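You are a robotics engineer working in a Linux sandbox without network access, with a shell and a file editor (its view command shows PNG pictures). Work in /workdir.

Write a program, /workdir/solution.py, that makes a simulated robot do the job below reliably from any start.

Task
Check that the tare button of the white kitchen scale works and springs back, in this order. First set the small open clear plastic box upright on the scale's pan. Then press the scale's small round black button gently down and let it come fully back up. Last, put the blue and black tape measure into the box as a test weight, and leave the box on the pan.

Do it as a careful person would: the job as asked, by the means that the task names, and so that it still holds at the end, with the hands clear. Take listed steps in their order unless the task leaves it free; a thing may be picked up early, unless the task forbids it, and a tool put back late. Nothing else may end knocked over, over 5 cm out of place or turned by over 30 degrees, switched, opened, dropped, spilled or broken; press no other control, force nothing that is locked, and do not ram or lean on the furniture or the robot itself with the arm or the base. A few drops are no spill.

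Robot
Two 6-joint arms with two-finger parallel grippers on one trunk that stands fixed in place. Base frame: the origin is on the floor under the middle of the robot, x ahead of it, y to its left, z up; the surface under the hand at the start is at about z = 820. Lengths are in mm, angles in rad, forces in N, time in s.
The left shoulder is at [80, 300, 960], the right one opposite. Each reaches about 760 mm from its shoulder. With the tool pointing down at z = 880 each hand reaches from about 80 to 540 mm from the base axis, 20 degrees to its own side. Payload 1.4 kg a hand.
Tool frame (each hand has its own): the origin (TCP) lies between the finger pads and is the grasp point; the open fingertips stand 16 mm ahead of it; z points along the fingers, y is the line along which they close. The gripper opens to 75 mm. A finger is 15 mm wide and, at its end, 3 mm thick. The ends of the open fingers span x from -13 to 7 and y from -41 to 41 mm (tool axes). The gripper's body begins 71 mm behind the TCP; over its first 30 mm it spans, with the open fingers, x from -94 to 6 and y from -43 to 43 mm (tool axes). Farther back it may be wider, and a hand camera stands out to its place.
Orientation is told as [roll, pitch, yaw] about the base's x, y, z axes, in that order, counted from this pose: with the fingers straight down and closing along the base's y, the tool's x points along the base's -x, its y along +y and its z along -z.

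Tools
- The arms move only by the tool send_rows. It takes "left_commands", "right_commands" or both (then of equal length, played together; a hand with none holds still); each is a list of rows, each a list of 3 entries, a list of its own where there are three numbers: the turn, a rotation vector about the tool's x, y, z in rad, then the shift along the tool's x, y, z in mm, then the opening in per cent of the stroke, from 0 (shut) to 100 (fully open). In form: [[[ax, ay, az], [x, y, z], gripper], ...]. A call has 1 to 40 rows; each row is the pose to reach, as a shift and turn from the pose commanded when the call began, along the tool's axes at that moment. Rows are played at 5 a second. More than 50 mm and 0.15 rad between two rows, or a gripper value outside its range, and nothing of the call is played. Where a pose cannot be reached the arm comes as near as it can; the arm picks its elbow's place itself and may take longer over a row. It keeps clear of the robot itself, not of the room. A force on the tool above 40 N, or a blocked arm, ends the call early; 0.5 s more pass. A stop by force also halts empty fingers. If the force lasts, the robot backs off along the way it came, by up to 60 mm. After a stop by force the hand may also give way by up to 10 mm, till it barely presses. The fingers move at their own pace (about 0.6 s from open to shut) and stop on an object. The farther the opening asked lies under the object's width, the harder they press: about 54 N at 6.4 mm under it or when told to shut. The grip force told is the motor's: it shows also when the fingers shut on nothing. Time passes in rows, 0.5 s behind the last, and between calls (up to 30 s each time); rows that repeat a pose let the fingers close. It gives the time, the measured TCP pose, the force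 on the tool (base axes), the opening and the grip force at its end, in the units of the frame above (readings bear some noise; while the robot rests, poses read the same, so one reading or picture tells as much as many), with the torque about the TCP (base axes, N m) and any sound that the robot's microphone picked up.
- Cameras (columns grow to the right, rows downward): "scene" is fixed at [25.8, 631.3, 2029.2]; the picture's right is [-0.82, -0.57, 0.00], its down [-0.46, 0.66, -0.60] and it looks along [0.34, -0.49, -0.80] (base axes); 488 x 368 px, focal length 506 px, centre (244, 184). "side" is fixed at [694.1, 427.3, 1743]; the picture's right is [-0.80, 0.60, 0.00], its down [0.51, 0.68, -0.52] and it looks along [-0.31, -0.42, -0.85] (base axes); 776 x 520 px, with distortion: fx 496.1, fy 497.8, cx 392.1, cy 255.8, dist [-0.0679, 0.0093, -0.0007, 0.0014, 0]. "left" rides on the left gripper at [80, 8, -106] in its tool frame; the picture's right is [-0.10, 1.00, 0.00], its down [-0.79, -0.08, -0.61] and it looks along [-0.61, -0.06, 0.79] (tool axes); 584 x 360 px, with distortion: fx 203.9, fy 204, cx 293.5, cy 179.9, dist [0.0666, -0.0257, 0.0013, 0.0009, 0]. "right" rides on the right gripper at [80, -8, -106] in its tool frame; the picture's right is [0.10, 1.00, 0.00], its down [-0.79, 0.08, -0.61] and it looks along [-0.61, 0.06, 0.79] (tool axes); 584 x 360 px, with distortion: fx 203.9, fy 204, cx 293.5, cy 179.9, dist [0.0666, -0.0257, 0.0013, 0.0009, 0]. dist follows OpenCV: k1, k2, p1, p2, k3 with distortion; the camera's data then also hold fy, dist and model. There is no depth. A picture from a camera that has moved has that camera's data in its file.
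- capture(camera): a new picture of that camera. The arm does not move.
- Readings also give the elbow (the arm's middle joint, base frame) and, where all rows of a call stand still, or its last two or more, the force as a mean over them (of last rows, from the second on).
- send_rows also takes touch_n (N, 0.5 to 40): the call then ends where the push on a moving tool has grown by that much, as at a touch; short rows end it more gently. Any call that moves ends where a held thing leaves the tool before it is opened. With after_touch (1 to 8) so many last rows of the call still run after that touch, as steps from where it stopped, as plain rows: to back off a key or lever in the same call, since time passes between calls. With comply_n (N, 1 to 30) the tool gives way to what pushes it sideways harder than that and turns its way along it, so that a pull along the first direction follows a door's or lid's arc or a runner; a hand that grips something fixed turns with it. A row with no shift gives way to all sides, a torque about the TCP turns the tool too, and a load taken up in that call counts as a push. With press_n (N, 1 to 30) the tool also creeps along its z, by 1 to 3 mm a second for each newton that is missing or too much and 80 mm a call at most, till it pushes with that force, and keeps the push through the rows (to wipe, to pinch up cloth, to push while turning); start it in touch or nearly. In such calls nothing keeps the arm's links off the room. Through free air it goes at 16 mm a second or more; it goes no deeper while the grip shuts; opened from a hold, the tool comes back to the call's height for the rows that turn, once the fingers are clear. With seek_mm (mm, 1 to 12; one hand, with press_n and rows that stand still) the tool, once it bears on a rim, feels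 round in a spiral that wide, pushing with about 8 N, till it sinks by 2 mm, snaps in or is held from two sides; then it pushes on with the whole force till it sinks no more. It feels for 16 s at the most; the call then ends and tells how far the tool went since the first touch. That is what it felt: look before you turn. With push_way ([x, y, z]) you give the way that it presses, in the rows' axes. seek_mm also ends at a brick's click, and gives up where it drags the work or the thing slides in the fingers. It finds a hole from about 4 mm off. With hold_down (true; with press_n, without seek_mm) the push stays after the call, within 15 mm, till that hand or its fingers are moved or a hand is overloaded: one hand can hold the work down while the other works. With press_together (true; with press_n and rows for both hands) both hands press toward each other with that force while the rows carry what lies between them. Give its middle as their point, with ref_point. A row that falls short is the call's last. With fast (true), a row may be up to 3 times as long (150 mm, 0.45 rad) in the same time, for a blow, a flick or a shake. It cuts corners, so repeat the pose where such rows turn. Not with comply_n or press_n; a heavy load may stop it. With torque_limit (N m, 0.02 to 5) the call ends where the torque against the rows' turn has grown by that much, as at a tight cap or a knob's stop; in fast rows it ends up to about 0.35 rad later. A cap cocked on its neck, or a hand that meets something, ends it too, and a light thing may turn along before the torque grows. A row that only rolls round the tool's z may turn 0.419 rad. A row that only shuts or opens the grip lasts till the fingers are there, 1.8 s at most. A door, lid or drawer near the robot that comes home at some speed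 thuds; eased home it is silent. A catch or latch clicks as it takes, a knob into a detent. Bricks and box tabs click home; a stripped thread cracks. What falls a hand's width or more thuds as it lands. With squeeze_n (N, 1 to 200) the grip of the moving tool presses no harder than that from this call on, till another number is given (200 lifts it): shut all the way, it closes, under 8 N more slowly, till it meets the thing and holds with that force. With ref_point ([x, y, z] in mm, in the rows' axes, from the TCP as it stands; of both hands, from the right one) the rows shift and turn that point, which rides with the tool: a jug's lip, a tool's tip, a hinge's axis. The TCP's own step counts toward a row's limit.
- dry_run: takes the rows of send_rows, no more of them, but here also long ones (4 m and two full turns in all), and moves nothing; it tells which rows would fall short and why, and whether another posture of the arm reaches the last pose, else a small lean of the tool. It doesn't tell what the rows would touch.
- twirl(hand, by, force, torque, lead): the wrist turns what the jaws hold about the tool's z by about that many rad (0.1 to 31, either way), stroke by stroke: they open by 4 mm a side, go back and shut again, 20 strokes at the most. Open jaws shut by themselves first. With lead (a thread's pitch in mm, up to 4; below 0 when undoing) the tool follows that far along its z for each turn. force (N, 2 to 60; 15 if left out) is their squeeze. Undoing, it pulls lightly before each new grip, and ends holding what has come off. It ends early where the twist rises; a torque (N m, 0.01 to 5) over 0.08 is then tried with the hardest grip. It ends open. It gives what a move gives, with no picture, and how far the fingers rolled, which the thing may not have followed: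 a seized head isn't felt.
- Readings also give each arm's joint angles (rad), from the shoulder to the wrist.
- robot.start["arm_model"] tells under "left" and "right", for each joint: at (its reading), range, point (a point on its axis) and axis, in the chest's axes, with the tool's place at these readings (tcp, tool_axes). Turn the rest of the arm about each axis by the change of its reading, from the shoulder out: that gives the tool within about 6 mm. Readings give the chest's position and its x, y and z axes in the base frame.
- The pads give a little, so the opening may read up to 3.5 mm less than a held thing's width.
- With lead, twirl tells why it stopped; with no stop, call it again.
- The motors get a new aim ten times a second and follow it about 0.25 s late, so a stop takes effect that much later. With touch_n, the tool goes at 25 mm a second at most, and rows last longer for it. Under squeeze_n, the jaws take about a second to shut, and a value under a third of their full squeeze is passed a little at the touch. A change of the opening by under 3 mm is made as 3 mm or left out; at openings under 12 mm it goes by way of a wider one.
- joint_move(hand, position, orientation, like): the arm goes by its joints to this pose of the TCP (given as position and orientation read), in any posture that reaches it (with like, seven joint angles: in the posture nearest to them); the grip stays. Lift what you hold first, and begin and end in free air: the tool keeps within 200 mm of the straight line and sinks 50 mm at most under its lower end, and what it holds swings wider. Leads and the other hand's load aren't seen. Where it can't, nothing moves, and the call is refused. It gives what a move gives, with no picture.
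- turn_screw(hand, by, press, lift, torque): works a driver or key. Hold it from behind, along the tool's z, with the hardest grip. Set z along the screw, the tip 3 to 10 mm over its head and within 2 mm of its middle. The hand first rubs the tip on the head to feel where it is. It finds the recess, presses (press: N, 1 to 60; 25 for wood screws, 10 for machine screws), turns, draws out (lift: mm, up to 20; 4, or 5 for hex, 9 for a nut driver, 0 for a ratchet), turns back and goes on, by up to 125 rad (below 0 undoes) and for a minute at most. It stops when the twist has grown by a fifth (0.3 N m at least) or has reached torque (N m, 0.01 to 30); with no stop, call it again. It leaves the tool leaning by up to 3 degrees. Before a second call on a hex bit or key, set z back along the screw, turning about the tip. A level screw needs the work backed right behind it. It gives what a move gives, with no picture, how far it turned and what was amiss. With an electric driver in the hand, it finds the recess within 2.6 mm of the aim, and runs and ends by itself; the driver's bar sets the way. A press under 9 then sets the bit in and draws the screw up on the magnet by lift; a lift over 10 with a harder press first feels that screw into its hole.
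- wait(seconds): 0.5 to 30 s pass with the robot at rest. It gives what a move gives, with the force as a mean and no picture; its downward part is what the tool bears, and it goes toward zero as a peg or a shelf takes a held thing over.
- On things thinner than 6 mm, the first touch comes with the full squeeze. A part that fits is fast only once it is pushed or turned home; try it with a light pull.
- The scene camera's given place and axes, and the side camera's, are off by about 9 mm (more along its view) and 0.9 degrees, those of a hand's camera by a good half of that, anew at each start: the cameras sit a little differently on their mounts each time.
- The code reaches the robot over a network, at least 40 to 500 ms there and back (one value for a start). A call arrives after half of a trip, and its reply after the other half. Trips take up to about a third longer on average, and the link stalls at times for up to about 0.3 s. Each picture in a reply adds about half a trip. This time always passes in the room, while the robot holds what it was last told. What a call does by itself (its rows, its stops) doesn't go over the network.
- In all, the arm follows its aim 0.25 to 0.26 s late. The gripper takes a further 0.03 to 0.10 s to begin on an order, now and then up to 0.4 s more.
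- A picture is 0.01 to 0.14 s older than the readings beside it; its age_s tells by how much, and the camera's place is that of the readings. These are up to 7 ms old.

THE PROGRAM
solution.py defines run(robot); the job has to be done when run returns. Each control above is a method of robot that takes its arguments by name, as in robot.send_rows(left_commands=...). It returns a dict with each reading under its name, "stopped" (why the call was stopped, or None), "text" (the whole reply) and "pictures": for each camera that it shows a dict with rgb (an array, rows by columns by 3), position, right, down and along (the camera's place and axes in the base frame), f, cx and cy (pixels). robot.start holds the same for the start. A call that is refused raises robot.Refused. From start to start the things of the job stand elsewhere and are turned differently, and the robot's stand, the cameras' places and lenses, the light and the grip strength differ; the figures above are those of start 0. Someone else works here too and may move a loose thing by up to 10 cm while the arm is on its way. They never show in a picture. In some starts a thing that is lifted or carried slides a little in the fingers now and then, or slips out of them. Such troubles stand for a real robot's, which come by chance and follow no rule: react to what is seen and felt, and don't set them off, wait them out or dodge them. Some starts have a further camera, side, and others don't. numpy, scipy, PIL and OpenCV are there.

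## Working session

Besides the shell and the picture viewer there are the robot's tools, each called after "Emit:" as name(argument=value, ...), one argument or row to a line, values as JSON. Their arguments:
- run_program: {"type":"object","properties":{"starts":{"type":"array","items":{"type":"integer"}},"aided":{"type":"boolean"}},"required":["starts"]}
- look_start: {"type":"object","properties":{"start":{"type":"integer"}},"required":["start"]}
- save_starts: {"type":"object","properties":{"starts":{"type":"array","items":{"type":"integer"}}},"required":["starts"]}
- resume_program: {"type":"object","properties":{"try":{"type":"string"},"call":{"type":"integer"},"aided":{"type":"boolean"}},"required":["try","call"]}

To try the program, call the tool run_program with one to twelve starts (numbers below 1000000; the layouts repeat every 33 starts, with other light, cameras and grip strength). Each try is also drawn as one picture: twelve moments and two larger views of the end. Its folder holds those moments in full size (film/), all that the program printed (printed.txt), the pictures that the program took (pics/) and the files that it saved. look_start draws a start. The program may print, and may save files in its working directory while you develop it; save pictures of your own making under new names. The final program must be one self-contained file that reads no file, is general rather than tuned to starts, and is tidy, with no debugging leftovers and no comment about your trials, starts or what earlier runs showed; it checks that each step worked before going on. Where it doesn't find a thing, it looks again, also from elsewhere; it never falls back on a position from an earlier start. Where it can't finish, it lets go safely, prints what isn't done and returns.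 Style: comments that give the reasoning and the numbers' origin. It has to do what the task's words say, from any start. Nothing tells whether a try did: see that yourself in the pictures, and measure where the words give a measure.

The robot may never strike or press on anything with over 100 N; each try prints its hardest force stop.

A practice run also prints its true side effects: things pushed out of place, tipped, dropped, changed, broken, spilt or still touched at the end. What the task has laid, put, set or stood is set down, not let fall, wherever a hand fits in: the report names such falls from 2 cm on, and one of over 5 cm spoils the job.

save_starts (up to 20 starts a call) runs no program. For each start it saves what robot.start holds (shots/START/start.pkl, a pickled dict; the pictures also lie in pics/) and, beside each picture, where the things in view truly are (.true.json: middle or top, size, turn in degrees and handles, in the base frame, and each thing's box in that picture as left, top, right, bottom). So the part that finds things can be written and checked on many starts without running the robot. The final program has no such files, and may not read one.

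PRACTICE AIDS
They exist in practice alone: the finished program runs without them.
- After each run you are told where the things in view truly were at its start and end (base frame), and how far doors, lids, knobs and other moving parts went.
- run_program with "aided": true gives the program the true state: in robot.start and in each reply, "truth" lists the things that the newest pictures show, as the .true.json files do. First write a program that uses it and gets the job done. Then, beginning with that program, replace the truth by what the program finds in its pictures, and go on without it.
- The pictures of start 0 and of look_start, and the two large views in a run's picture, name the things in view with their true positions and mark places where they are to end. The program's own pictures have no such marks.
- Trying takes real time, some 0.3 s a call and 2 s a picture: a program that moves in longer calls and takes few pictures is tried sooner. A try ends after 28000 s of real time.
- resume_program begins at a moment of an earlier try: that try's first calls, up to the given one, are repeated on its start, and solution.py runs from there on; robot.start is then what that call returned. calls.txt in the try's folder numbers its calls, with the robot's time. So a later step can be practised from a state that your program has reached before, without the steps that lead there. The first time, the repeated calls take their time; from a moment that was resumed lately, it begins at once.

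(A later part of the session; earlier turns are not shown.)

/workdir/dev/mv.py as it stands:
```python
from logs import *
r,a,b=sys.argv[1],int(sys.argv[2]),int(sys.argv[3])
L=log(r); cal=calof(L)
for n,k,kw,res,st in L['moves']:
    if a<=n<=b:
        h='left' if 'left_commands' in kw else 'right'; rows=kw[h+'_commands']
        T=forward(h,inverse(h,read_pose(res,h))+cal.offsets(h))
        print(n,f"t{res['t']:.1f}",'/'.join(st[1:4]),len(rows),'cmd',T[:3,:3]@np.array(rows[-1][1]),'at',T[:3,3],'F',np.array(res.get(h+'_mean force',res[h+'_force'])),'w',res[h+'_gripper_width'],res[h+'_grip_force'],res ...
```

Emit:
run_program(
  starts=[4,15,17,24,26,13],
  aided=true,
)

```text
start 4: the program ran to its end; ended at 451 s after 205 calls; force stops 0; side effects: none; picture: runs/011_start4/film.png
truly, at the start (base frame, mm): small lidded box middle [573.0, -191.0, 850.0], turned -2.0 degrees; kitchen scale pan top [518.0, 42.0, 838.0], turned -90.0 degrees; kitchen scale tare button middle [414.0, -13.0, 839.0], slid to -0.0 (shut 0.0, open 2.0); tape measure middle [562.0, 198.0, 853.0], turned -97.0 degrees; marker pen middle [470.0, 472.0, 829.0], turned 90.0 degrees; kitchen scale middle [500.0, 42.0, 829.0], turned -90.0 degrees; thread cone middle [745.0, 315.0, 879.0], turned 90.0 degrees; glass storage jar middle [730.0, -158.0, 886.0], turned 90.0 degrees; lid middle [730.0, -158.0, 954.0], turned 90.0 degrees; thread cone middle [770.0, 230.0, 879.0], turned 90.0 degrees; desk lamp cord middle [779.0, -377.0, 848.0]; thread cone middle [770.0, 420.0, 879.0], turned 90.0 degrees; thread cone middle [745.0, 505.0, 879.0], turned 90.0 degrees; top packing chest drawer middle [535.0, 0.0, 644.0], slid to 0.0 (shut 0.0, open 368.0); wide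 funnel middle [690.0, 2.0, 857.0], turned 90.0 degrees; desk lamp middle [651.0, -610.0, 1048.0], turned -70.0 degrees
truly, at the end (base frame, mm): small lidded box middle [520.0, 43.0, 868.0], turned -30.0 degrees; kitchen scale pan top [518.0, 42.0, 838.0], turned -90.0 degrees; kitchen scale tare button middle [414.0, -13.0, 839.0], slid to -0.0 (shut 0.0, open 2.0); tape measure middle [521.0, 42.0, 875.0], turned -29.0 degrees; marker pen middle [470.0, 472.0, 829.0], turned 90.0 degrees
truly, parts that move: kitchen scale tare button slides from 0 (shut) to 2 (open) mm: -0 at the start, -0 to 2 on the way, -0 at the end; top packing chest drawer slides from 0 (shut) to 368 (open) mm: 0 at the start, 0 to 0 on the way, 0 at the end; desk lamp switch slides from 0 (shut) to 2 (open) mm: -0 at the start, -0 to -0 on the way, -0 at the end
Looking again, because the box seems to have been moved.
The tare button sprang back, and the display shows zero.
Done: the box is on the pan, tared, with the tape measure in it.

start 15: the program ran to its end; ended at 397 s after 174 calls; force stops 0; side effects: none; picture: runs/011_start15/film.png
truly, at the start (base frame, mm): small lidded box middle [546.0, -202.0, 850.0], turned 30.0 degrees; kitchen scale pan top [518.0, 82.0, 838.0], turned -90.0 degrees; kitchen scale tare button middle [414.0, 27.0, 839.0], slid to -0.0 (shut 0.0, open 2.0); tape measure middle [404.0, 279.0, 853.0], turned -89.0 degrees; marker pen middle [470.0, 512.0, 829.0], turned 90.0 degrees; kitchen scale middle [500.0, 82.0, 829.0], turned -90.0 degrees; top packing chest drawer middle [535.0, -50.0, 644.0], slid to 0.0 (shut 0.0, open 368.0); glass storage jar middle [730.0, -118.0, 886.0], turned 90.0 degrees; lid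 middle [730.0, -118.0, 954.0], turned 90.0 degrees; desk lamp cord middle [779.0, -427.0, 848.0]; thread cone middle [745.0, 265.0, 879.0], turned 90.0 degrees; desk lamp plug middle [838.0, -380.0, 980.0], turned -90.0 degrees; wide funnel middle [690.0, 42.0, 857.0], turned 90.0 degrees
truly, at the end (base frame, mm): small lidded box middle [516.0, 81.0, 868.0], turned -20.0 degrees; kitchen scale pan top [518.0, 82.0, 838.0], turned -90.0 degrees; kitchen scale tare button middle [414.0, 27.0, 839.0], slid to -0.0 (shut 0.0, open 2.0); tape measure middle [517.0, 82.0, 875.0], turned -19.0 degrees; marker pen middle [470.0, 512.0, 829.0], turned 90.0 degrees
truly, parts that move: kitchen scale tare button slides from 0 (shut) to 2 (open) mm: -0 at the start, -0 to 2 on the way, -0 at the end; top packing chest drawer slides from 0 (shut) to 368 (open) mm: 0 at the start, 0 to 0 on the way, 0 at the end
The tare button sprang back, and the display shows zero.
Done: the box is on the pan, tared, with the tape measure in it.

start 17: the program ran to its end; ended at 436 s after 210 calls; force stops 0; side effects: none; picture: runs/011_start17/film.png
truly, at the start (base frame, mm): small lidded box middle [659.0, -429.0, 850.0], turned -38.0 degrees; kitchen scale pan top [618.0, -149.0, 838.0], turned -90.0 degrees; kitchen scale tare button middle [514.0, -204.0, 839.0], slid to -0.0 (shut 0.0, open 2.0); tape measure middle [641.0, 38.0, 853.0], turned 61.0 degrees; marker pen middle [570.0, 281.0, 829.0], turned 90.0 degrees
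truly, at the end (base frame, mm): small lidded box middle [616.0, -152.0, 868.0], turned 30.0 degrees; kitchen scale pan top [618.0, -149.0, 838.0], turned -90.0 degrees; kitchen scale tare button middle [514.0, -204.0, 839.0], slid to -0.0 (shut 0.0, open 2.0); tape measure middle [615.0, -153.0, 875.0], turned 30.0 degrees
truly, parts that move: kitchen scale tare button slides from 0 (shut) to 2 (open) mm: -0 at the start, -0 to 2 on the way, -0 at the end; top packing chest drawer slides from 0 (shut) to 368 (open) mm: 0 at the start, 0 to 0 on the way, 0 at the end; desk lamp switch slides from 0 (shut) to 2 (open) mm: -0 at the start, -0 to -0 on the way, -0 at the end
The tare button sprang back, and the display shows zero.
Looking again, because the right arm stopped: stopped in row 7 (right hand): the held thing left the tool; the commanded pose is now the measured one.
Done: the box is on the pan, tared, with the tape measure in it.

start 24: the program ran to its end; ended at 474 s after 204 calls; force stops 0; side effects: none; picture: runs/011_start24/film.png
truly, at the start (base frame, mm): small lidded box middle [424.0, -174.0, 850.0], turned 105.0 degrees; kitchen scale pan top [555.0, 20.0, 838.0], turned -90.0 degrees; kitchen scale tare button middle [451.0, -35.0, 839.0], slid to -0.0 (shut 0.0, open 2.0); tape measure middle [630.0, 205.0, 853.0], turned 42.0 degrees; marker pen middle [507.0, 450.0, 829.0], turned 90.0 degrees; kitchen scale middle [537.0, 20.0, 829.0], turned -90.0 degrees; thread cone middle [745.0, 265.0, 879.0], turned 90.0 degrees; top packing chest drawer middle [535.0, -50.0, 644.0], slid to 0.0 (shut 0.0, open 368.0); thread cone middle [770.0, 370.0, 879.0], turned 90.0 degrees; thread cone middle [745.0,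 455.0, 879.0], turned 90.0 degrees; glass storage jar middle [767.0, -180.0, 886.0], turned 90.0 degrees; thread cone middle [770.0, 180.0, 879.0], turned 90.0 degrees; lid middle [767.0, -180.0, 954.0], turned 90.0 degrees; desk lamp cord middle [779.0, -427.0, 848.0]; wide funnel middle [727.0, -20.0, 857.0], turned 90.0 degrees; desk lamp plug middle [838.0, -380.0, 980.0], turned -90.0 degrees
truly, at the end (base frame, mm): small lidded box middle [551.0, 17.0, 868.0], turned 180.0 degrees; kitchen scale pan top [555.0, 20.0, 838.0], turned -90.0 degrees; kitchen scale tare button middle [451.0, -35.0, 839.0], slid to -0.0 (shut 0.0, open 2.0); tape measure middle [546.0, 19.0, 875.0], turned -1.0 degrees
truly, parts that move: kitchen scale tare button slides from 0 (shut) to 2 (open) mm: -0 at the start, -0 to 2 on the way, -0 at the end; top packing chest drawer slides from 0 (shut) to 368 (open) mm: 0 at the start, 0 to 0 on the way, 0 at the end
Looking again, because the box seems to have been moved.
The tare button sprang back, and the display shows zero.
Done: the box is on the pan, tared, with the tape measure in it.

start 26: the program ran to its end; ended at 448 s after 210 calls; force stops 0; side effects: none; picture: runs/011_start26/film.png
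truly, at the start (base frame, mm): small lidded box middle [563.0, -213.0, 850.0], turned 55.0 degrees; kitchen scale pan top [618.0, -6.0, 838.0], turned -90.0 degrees; kitchen scale tare button middle [514.0, -61.0, 839.0], slid to -0.0 (shut 0.0, open 2.0); tape measure middle [501.0, 151.0, 853.0], turned 175.0 degrees; marker pen middle [570.0, 424.0, 829.0], turned 90.0 degrees; kitchen scale middle [600.0, -6.0, 829.0], turned -90.0 degrees; glass storage jar middle [830.0, -206.0, 886.0], turned 90.0 degrees; thread cone middle [845.0, 315.0, 879.0], turned 90.0 degrees; lid middle [830.0, -206.0, 954.0], turned 90.0 degrees
truly, at the end (base frame, mm): small lidded box middle [625.0, -5.0, 868.0], turned -10.0 degrees; kitchen scale pan top [618.0, -6.0, 838.0], turned -90.0 degrees; kitchen scale tare button middle [514.0, -61.0, 839.0], slid to -0.0 (shut 0.0, open 2.0); tape measure middle [630.0, -6.0, 875.0], turned 170.0 degrees
truly, parts that move: kitchen scale tare button slides from 0 (shut) to 2 (open) mm: -0 at the start, -0 to 2 on the way, -0 at the end; top packing chest drawer slides from 0 (shut) to 368 (open) mm: 0 at the start, 0 to 0 on the way, 0 at the end
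The tare button sprang back, and the display shows zero.
Looking again, because the tape has slid to the fingertips.
Done: the box is on the pan, tared, with the tape measure in it.

start 13: the program ran to its end; ended at 353 s after 178 calls; force stops 0; side effects: none; picture: runs/011_start13/film.png
truly, at the start (base frame, mm): small lidded box middle [612.0, -353.0, 850.0], turned -2.0 degrees; kitchen scale pan top [568.0, -97.0, 838.0], turned -90.0 degrees; kitchen scale tare button middle [464.0, -152.0, 839.0], slid to -0.0 (shut 0.0, open 2.0); tape measure middle [495.0, 182.0, 853.0], turned 95.0 degrees; marker pen middle [520.0, 333.0, 829.0], turned 90.0 degrees; kitchen scale middle [550.0, -97.0, 829.0], turned -90.0 degrees; top packing chest drawer middle [585.0, -100.0, 644.0], slid to 0.0 (shut 0.0, open 368.0); glass storage jar middle [780.0, -297.0, 886.0], turned 90.0 degrees; wide funnel middle [740.0, -137.0, 857.0], turned 90.0 degrees; lid middle [780.0, -297.0, 954.0], turned 90.0 degrees; thread cone middle [795.0, 215.0, 879.0], turned 90.0 degrees; thread cone middle [795.0, 405.0, 879.0], turned 90.0 degrees; thread cone middle [820.0, 320.0, 879.0], turned 90.0 degrees
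truly, at the end (base frame, mm): small lidded box middle [569.0, -96.0, 868.0], turned -41.0 degrees; kitchen scale pan top [568.0, -97.0, 838.0], turned -90.0 degrees; kitchen scale tare button middle [464.0, -152.0, 839.0], slid to -0.0 (shut 0.0, open 2.0); tape measure middle [569.0, -96.0, 875.0], turned 140.0 degrees; marker pen middle [520.0, 333.0, 829.0], turned 90.0 degrees
truly, parts that move: kitchen scale tare button slides from 0 (shut) to 2 (open) mm: -0 at the start, -0 to 2 on the way, -0 at the end; top packing chest drawer slides from 0 (shut) to 368 (open) mm: 0 at the start, 0 to 0 on the way, 0 at the end; desk lamp switch slides from 0 (shut) to 2 (open) mm: -0 at the start, -0 to -0 on the way, -0 at the end
The tare button sprang back, and the display shows zero.
Done: the box is on the pan, tared, with the tape measure in it.
```

```bash
cd /workdir/runs; for r in 17 26; do echo == $r; grep -n "" 011_start$r/notes.txt | sed -n '/press/,$p' | cut -d: -f2- | cut -c1-170; done
```

```text
== 17
[98 t219 v41] press [] None
[128 t271 v46] check ['tape', 'right'] true [641.  38. 853.] yaw 61.0 tilt 1
[133 t276 v49] check ['tape', 'right'] true [641.  38. 853.] yaw 61.0 tilt 1
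[136 t276 v52] lower ['right'] left 1.5
[127 t267 v46] take ['tape'] cost 5.6 right width 31.6 off [ 4.4  5.4 10.8]
[144 t293 v52] watch [] w 31.6 [635.8  44.8 879.5] yaw 62 lean 19 dz 0.0 loose False true [635.  34. 871.] yaw 60.0 tilt 20
[146 t295 v53] put_back [] None
[127 t267 v46] move ['tape'] RAISED Setback('the right arm stopped: stopped in row 7 (right hand): the held thing left the tool; the commanded pose is now the measured on
[149 t301 v53] inspect ['box'] True [ 617.  -145.5  868.5] yaw 29 lean 0 true [ 616. -152.  868.] yaw 30.0 tilt 0
[153 t315 v55] inspect ['tape'] True [613.7  35.6 853. ] yaw 62 lean 0 true [616.  26. 853.] yaw 60.0 tilt 1
[160 t350 v57] check ['tape', 'right'] true [616.  26. 853.] yaw 60.0 tilt 1
[164 t353 v60] check ['tape', 'right'] true [616.  26. 853.] yaw 60.0 tilt 1
[167 t353 v63] lower ['right'] left -2.1
[158 t336 v57] take ['tape'] cost 2.7 right width 31.9 off [ 1.   0.9 -1.4]
[176 t371 v63] watch [] w 31.9 [604.5  30.6 884.1] yaw 61 lean 9 dz 0.0 loose False true [604.  22. 887.] yaw 62.0 tilt 9
[178 t374 v64] watch [] w 31.9 [612.9   0.9 922.2] yaw 55 lean 8 dz 0.0 loose False true [610.  -6. 926.] yaw 55.0 tilt 8
[180 t376 v65] watch [] w 31.9 [612.2 -44.9 964. ] yaw 47 lean 6 dz 0.0 loose False true [609. -51. 968.] yaw 48.0 tilt 6
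[182 t378 v66] watch [] w 31.9 [612.5 -84.8 958.6] yaw 40 lean 3 dz 0.0 loose False true [610. -91. 963.] yaw 40.0 tilt 3
[184 t381 v67] watch [] w 31.6 [ 616.3 -127.1  960.7] yaw 33 lean 1 dz 0.0 loose False true [ 613. -134.  963.] yaw 33.0 tilt 3
[186 t383 v68] watch [] w 31.6 [ 617.5 -143.   961.2] yaw 29 lean 0 dz 0.0 loose False true [ 615. -149.  964.] yaw 29.0 tilt 3
[187 t383 v69] check ['box', 'right'] true [ 616. -152.  868.] yaw 30.0 tilt 0
[190 t383 v72] lower ['right'] left 1.3
[190 t383 v72] set_down [] True
[158 t336 v57] move ['tape'] [ 618.1 -145.3  875.1] yaw 29 lean 0
[201 t406 v72] inspect ['box'] True [ 620.9 -141.9  868.5] yaw 28 lean 0 true [ 616. -152.  868.] yaw 30.0 tilt 0
[205 t419 v74] inspect ['tape'] True [ 617.4 -145.2  875. ] yaw 31 lean 0 true [ 615. -153.  875.] yaw 30.0 tilt 1
== 26
[92 t218 v38] press [] None
[126 t290 v43] check ['tape', 'left'] true [501. 151. 853.] yaw 175.0 tilt 1
[131 t295 v46] check ['tape', 'left'] true [501. 151. 853.] yaw 175.0 tilt 1
[134 t295 v49] lower ['left'] left -0.7
[124 t278 v43] take ['tape'] cost 1.6 left width 31.8 off [-0.3  0.5 -1.1]
[143 t315 v49] watch [] w 31.6 [486.  163.  863.3] yaw -3 lean 3 dz 15.2 loose True true [487. 156. 865.] yaw 175.0 tilt 1
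[146 t319 v50] watch [] w 31.4 [499.9 157.9 891.1] yaw -3 lean 1 dz 15.2 loose True true [502. 150. 887.] yaw 176.0 tilt 6
[147 t319 v51] lower ['left'] left 25.2
[147 t319 v51] set_down [] True
[144 t315 v50] put_back [] None
[124 t278 v43] move ['tape'] RAISED Setback('the tape has slid to the fingertips')
[154 t333 v51] inspect ['box'] True [631.6   4.2 868.5] yaw 171 lean 0 true [625.  -5. 868.] yaw -10.0 tilt 0
[158 t344 v53] inspect ['tape'] True [514.  155.8 853. ] yaw -1 lean 0 true [514. 145. 853.] yaw 176.0 tilt 1
[163 t361 v55] check ['tape', 'left'] true [514. 145. 853.] yaw 176.0 tilt 1
[167 t365 v58] check ['tape', 'left'] true [514. 145. 853.] yaw 176.0 tilt 1
[170 t365 v61] lower ['left'] left 1.3
[162 t355 v55] take ['tape'] cost 1.5 left width 31.8 off [ 0.2 -0.9 -0.3]
[177 t381 v61] watch [] w 31.8 [495.9 163.2 875.4] yaw -1 lean 5 dz 0.0 loose False true [495. 154. 874.] yaw 177.0 tilt 5
[179 t384 v62] watch [] w 31.8 [537.8 127.8 930.6] yaw -2 lean 1 dz 0.0 loose False true [536. 120. 930.] yaw 175.0 tilt 1
[181 t386 v63] watch [] w 31.6 [560.6  96.7 962.7] yaw -4 lean 0 dz 0.0 loose False true [559.  88. 960.] yaw 175.0 tilt 2
[183 t389 v64] watch [] w 31.6 [585.3  64.2 961.9] yaw -6 lean 0 dz 0.0 loose False true [583.  55. 959.] yaw 173.0 tilt 2
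[185 t391 v65] watch [] w 31.6 [608.9  36.1 962.1] yaw -7 lean 0 dz 0.0 loose False true [606.  26. 959.] yaw 171.0 tilt 2
[187 t394 v66] watch [] w 31.6 [632.8   4.8 961.3] yaw -9 lean 0 dz 0.0 loose False true [630.  -5. 958.] yaw 170.0 tilt 2
[188 t394 v67] check ['box', 'left'] true [625.  -5. 868.] yaw -10.0 tilt 0
[191 t394 v70] lower ['left'] left 8.9
[191 t394 v70] set_down [] True
[162 t355 v55] move ['tape'] [633.7   2.9 875.6] yaw -9 lean 1
[201 t415 v70] inspect ['box'] True [632.4   5.2 868.5] yaw 170 lean 0 true [625.  -5. 868.] yaw -10.0 tilt 0
[205 t427 v72] inspect ['tape'] True [631.9   4.5 875. ] yaw 171 lean 0 true [630.  -6. 875.] yaw 170.0 tilt 1
```

```bash
cd /workdir/runs; for r in 4 24; do echo == $r; grep -v "watch\|lower" 011_start$r/notes.txt | cut -c1-150; done
```

```text
== 4
[0 t0 v0] calibrate [] scale [497.2  35.2 838. ] yaw -0 lean 0 true [500.  42. 829.] yaw -90.0 tilt 0
[36 t86 v16] inspect ['box'] True [ 566.9 -203.9  850.5] yaw -2 lean 0 true [ 573. -191.  850.] yaw -2.0 tilt 0
[40 t108 v18] inspect ['tape'] True [559.3 192.4 853. ] yaw 82 lean 0 true [562. 198. 853.] yaw -97.0 tilt 1
[47 t143 v20] check ['box', 'right'] RAISED Setback('the box seems to have been moved')
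[45 t132 v20] take ['box'] RAISED Setback('the box seems to have been moved')
[45 t132 v20] move ['box'] RAISED Setback('the box seems to have been moved')
[50 t143 v23] inspect ['box'] True [ 611.2 -249.6  850.5] yaw -2 lean 0 true [ 619. -234.  850.] yaw -1.0 tilt 0
[58 t162 v27] inspect ['tape'] True [559.6 192.1 853. ] yaw 84 lean 0 true [562. 198. 853.] yaw -97.0 tilt 1
[65 t192 v29] check ['box', 'right'] true [ 619. -234.  850.] yaw -1.0 tilt 0
[69 t196 v32] check ['box', 'right'] true [ 619. -234.  850.] yaw -1.0 tilt 0
[63 t181 v29] take ['box'] cost 4.0 right width 5.6 off [-0.   0.1 -2.2]
[101 t241 v46] check ['scale', 'right'] true [500.  42. 829.] yaw -90.0 tilt 0
[104 t241 v49] set_down [] True
[63 t181 v29] move ['box'] [514.5  34.5 868.8] yaw -30 lean 0
[114 t262 v49] inspect ['box'] True [517.9  34.8 868.5] yaw 150 lean 0 true [519.  43. 868.] yaw -30.0 tilt 0
[121 t296 v51] check ['box', 'right'] true [519.  43. 868.] yaw -30.0 tilt 0
[130 t309 v55] push ['right'] True
[119 t282 v51] press [] None
[151 t354 v56] check ['tape', 'left'] true [562. 198. 853.] yaw -97.0 tilt 1
[155 t358 v59] check ['tape', 'left'] true [562. 198. 853.] yaw -97.0 tilt 1
[149 t341 v56] take ['tape'] cost 3.3 left width 32.2 off [-0.1  0.5  1.1]
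[182 t396 v70] check ['box', 'left'] true [520.  43. 868.] yaw -30.0 tilt 0
[185 t396 v73] set_down [] True
[149 t341 v56] move ['tape'] [516.7  35.7 875.1] yaw 150 lean 0
[196 t421 v73] inspect ['box'] True [519.8  36.1 868.5] yaw 150 lean 0 true [520.  43. 868.] yaw -30.0 tilt 0
[200 t434 v75] inspect ['tape'] True [520.6  35.6 875. ] yaw 151 lean 0 true [521.  42. 875.] yaw -29.0 tilt 1
== 24
[0 t0 v0] calibrate [] scale [547.4  10.5 838. ] yaw -1 lean 0 true [537.  20. 829.] yaw -90.0 tilt 0
[36 t94 v16] inspect ['box'] True [ 429.5 -181.2  850.5] yaw 104 lean 0 true [ 424. -174.  850.] yaw 105.0 tilt 0
[40 t112 v18] inspect ['tape'] True [641.1 197.1 853. ] yaw 39 lean 0 true [630. 205. 853.] yaw 42.0 tilt 1
[46 t145 v20] check ['box', 'left'] RAISED Setback('the box seems to have been moved')
[45 t137 v20] take ['box'] RAISED Setback('the box seems to have been moved')
[45 t137 v20] move ['box'] RAISED Setback('the box seems to have been moved')
[49 t145 v23] inspect ['box'] True [ 472.4 -258.6  850.5] yaw 104 lean 0 true [ 470. -249.  850.] yaw 105.0 tilt 0
[58 t174 v27] inspect ['tape'] True [641.  197.1 853. ] yaw 39 lean 0 true [630. 205. 853.] yaw 42.0 tilt 1
[65 t204 v29] check ['box', 'right'] true [ 470. -249.  850.] yaw 105.0 tilt 0
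[70 t211 v32] check ['box', 'right'] true [ 470. -249.  850.] yaw 105.0 tilt 0
[63 t193 v29] take ['box'] cost 2.5 right width 5.3 off [ 0.1 -0.  -1.8]
[98 t254 v44] check ['scale', 'right'] true [537.  20. 829.] yaw -90.0 tilt 0
[101 t254 v47] set_down [] True
[63 t193 v29] move ['box'] [561.2   7.6 870.1] yaw 179 lean 1
[113 t280 v47] inspect ['box'] True [560.    7.3 868.5] yaw -2 lean 0 true [551.  17. 868.] yaw 180.0 tilt 0
[120 t310 v49] check ['box', 'right'] true [551.  17. 868.] yaw 180.0 tilt 0
[128 t322 v53] push ['right'] True
[118 t298 v49] press [] None
[148 t366 v54] check ['tape', 'left'] true [630. 205. 853.] yaw 42.0 tilt 1
[153 t373 v57] check ['tape', 'left'] true [630. 205. 853.] yaw 42.0 tilt 1
[146 t354 v54] take ['tape'] cost 1.5 left width 31.7 off [ 0.8  2.2 -1.8]
[180 t414 v68] check ['box', 'left'] true [551.  17. 868.] yaw 180.0 tilt 0
[183 t414 v71] set_down [] True
[146 t354 v54] move ['tape'] [556.8  10.4 875.9] yaw -2 lean 1
[195 t444 v71] inspect ['box'] True [561.4   9.9 868.5] yaw -1 lean 0 true [551.  17. 868.] yaw 180.0 tilt 0
[199 t456 v73] inspect ['tape'] True [556.9  11.4 875. ] yaw -3 lean 0 true [546.  19. 875.] yaw -1.0 tilt 1
```

```bash
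cd /workdir/runs; for r in 15 26 13 4 24 17; do echo == $r; grep "watch" 011_start$r/notes.txt | awk '{print}' | sed 's/.*watch \[\] //' | python3 -c "
import sys,re
for l in sys.stdin:
    m=re.match(r'w (\S+) \[(.*?)\] yaw (\S+) lean (\S+) dz (\S+) loose (\S+) true \[(.*?)\] yaw (\S+) tilt (\S+)',l)
    e=list(map(float,m[2].split())); t=list(map(float,m[7].split()))
    print(f'w{m[1]} dz{m[5]} ez{e[2]-t[2]:.0f} l{m[4]}/{m[9]}',end=' | ')
print()"; done; cd /workdir/dev; python mv.py 011_start17 132 148
```

```text
== 15
w5.4 dz0.0 ez2 l3/2 | w5.4 dz0.0 ez2 l0/1 | w5.4 dz0.0 ez2 l1/1 | w5.4 dz0.0 ez2 l0/0 | w5.4 dz0.0 ez1 l1/1 | w5.4 dz0.0 ez1 l0/0 | w5.4 dz0.0 ez2 l0/0 | w5.4 dz0.0 ez3 l0/0 | w5.4 dz0.0 ez2 l0/0 | w32.1 dz10.8 ez3 l6/5 | w32.1 dz10.8 ez4 l8/7 | w32.1 dz10.8 ez4 l8/7 | w32.1 dz10.8 ez5 l6/5 | w32.1 dz10.8 ez5 l4/3 | w32.1 dz10.8 ez6 l3/2 | w32.1 dz10.8 ez8 l1/1 | w32.1 dz10.8 ez8 l0/1 | 
== 26
w5.6 dz0.0 ez-6 l2/2 | w5.6 dz0.0 ez-5 l1/1 | w5.6 dz-6.9 ez2 l0/0 | w5.6 dz-6.9 ez3 l0/1 | w5.6 dz-6.9 ez3 l1/1 | w5.6 dz-6.9 ez4 l1/0 | w5.6 dz-6.9 ez4 l0/1 | w31.6 dz15.2 ez-2 l3/1 | w31.4 dz15.2 ez4 l1/6 | w31.8 dz0.0 ez1 l5/5 | w31.8 dz0.0 ez1 l1/1 | w31.6 dz0.0 ez3 l0/2 | w31.6 dz0.0 ez3 l0/2 | w31.6 dz0.0 ez3 l0/2 | w31.6 dz0.0 ez3 l0/2 | 
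== 13
w5.1 dz0.0 ez-1 l2/2 | w5.1 dz0.0 ez-1 l0/0 | w5.1 dz0.0 ez-2 l0/0 | w5.1 dz0.0 ez-2 l0/0 | w5.1 dz0.0 ez-2 l0/0 | w5.1 dz0.0 ez-2 l0/0 | w5.1 dz0.0 ez-2 l1/1 | w5.1 dz0.0 ez-2 l0/0 | w5.1 dz0.0 ez-2 l0/0 | w32.0 dz0.0 ez-4 l7/8 | w32.0 dz0.0 ez-3 l9/9 | w32.0 dz0.0 ez-3 l7/8 | w32.0 dz0.0 ez-2 l5/6 | w32.0 dz0.0 ez-2 l6/6 | w32.0 dz0.0 ez-2 l3/4 | w32.0 dz0.0 ez-1 l3/3 | w31.6 dz0.0 ez0 l1/2 | w31.6 dz0.0 ez0 l0/2 | 
== 4
w5.6 dz0.0 ez-1 l3/3 | w5.6 dz0.0 ez-0 l0/0 | w5.6 dz0.0 ez-0 l0/0 | w5.6 dz0.0 ez-0 l0/0 | w5.6 dz0.0 ez-1 l1/1 | w5.6 dz0.0 ez-0 l0/1 | w5.6 dz0.0 ez-0 l0/0 | w5.6 dz0.0 ez0 l0/0 | w5.6 dz0.0 ez0 l0/0 | w5.6 dz0.0 ez0 l0/0 | w5.6 dz0.0 ez1 l0/0 | w31.8 dz-4.6 ez4 l7/6 | w31.8 dz-4.6 ez3 l10/9 | w31.8 dz-4.6 ez4 l8/7 | w31.8 dz-4.6 ez4 l7/6 | w31.8 dz-4.6 ez4 l6/5 | w31.8 dz-4.6 ez4 l4/3 | w31.8 dz-4.6 ez5 l2/1 | w31.8 dz-4.6 ez5 l0/1 | 
== 24
w5.3 dz0.0 ez-1 l2/2 | w5.3 dz0.0 ez-1 l0/1 | w5.3 dz0.0 ez-1 l0/1 | w5.3 dz0.0 ez-1 l0/0 | w5.3 dz0.0 ez-1 l0/1 | w5.3 dz0.0 ez-0 l0/1 | w5.3 dz0.0 ez-1 l0/0 | w5.3 dz0.0 ez0 l0/1 | w5.3 dz0.0 ez0 l0/0 | w31.7 dz0.0 ez-3 l7/7 | w31.7 dz0.0 ez-4 l10/10 | w31.7 dz0.0 ez-3 l10/10 | w31.7 dz0.0 ez-4 l8/8 | w31.7 dz0.0 ez-3 l7/6 | w31.7 dz0.0 ez-2 l4/4 | w31.7 dz0.0 ez-3 l2/1 | w31.7 dz0.0 ez-1 l0/1 | 
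== 17
w5.7 dz7.6 ez-4 l4/1 | w5.7 dz7.6 ez-4 l0/4 | w5.7 dz7.6 ez-5 l0/5 | w5.7 dz7.6 ez-5 l0/5 | w5.7 dz7.6 ez-5 l0/5 | w5.7 dz7.6 ez-5 l1/5 | w5.7 dz7.6 ez-5 l0/5 | w5.7 dz7.6 ez-5 l0/5 | w5.7 dz7.6 ez-5 l0/5 | w5.7 dz7.6 ez-5 l0/5 | w31.6 dz0.0 ez8 l19/20 | w31.9 dz0.0 ez-3 l9/9 | w31.9 dz0.0 ez-4 l8/8 | w31.9 dz0.0 ez-4 l6/6 | w31.9 dz0.0 ez-4 l3/3 | w31.6 dz0.0 ez-2 l1/3 | w31.6 dz0.0 ez-3 l0/3 | 
132 t274.4 follow/straight/take 8 cmd [ 41.8  44.4 -27.6] at [632.7  50.2 915.6] F [-12.4  -7.7  -2.4] w 75.1 0.0  
133 t276.0 follow/straight/settle 5 cmd [0.1 0.5 5.2] at [632.6  50.8 919.7] F [-7.7 -4.1 -1.2] w 75.1 0.1  
137 t279.2 follow/straight/lower 7 cmd [ -0.1   0.3 -14. ] at [632.3  51.7 905.4] F [2.2 1.6 1.6] w 75.1 0.1  
138 t281.2 follow/straight/lower 7 cmd [  0.   -0.1 -14. ] at [632.2  51.6 892.9] F [2.8 1.8 1.4] w 75.1 0.0  
139 t283.2 follow/straight/lower 7 cmd [  0.3  -0.1 -14. ] at [631.7  51.4 877.4] F [1.3 0.3 0.6] w 75.1 0.1  
140 t284.8 follow/straight/lower 5 cmd [ 1.  -0.5 -5.9] at [632.   50.7 873.1] F [-5.9 -3.7  0.6] w 75.1 0.1  
141 t286.8 grip/take/g 5 cmd [0. 0. 0.] at [637.1  56.2 882.4] F [ 0.4 -0.   1.7] w 31.6 49.2  
142 t288.6 follow/carry/move 6 cmd [-3.5 -5.  21.5] at [631.   49.2 883.9] F [-6.1 -3.9 -1.1] w 31.6 49.7  
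143 t290.6 follow/straight/lift 7 cmd [ 1.6  0.5 19.5] at [617.9  41.7 887. ] F [-6.5 -4.  -3.6] w 31.6 49.5  
144 t292.6 follow/straight/lift 7 cmd [12.6  6.  17.5] at [630.5  48.4 898.1] F [ 2.8  0.6 -1.1] w 31.6 50.0  
146 t295.2 follow/carry/move 7 cmd [-25.  -15.1   3.6] at [611.1  37.1 910.4] F [-0.5  0.1  0. ] w 0.0 38.5  stopped in row 7 (right hand): the held thing left the tool; the commanded pose is now the measured one
147 t297.2 grip/let_go/move 5 cmd [0. 0. 0.] at [611.   37.2 910.5] F [ 0.8  0.9 -0. ] w 42.4 0.0  
148 t299.2 follow/straight/lift 7 cmd [ 0.4 -0.4 21.9] at [611.3  37.5 923.5] F [-0.4 -0.9 -0.7] w 42.4 0.1  
```

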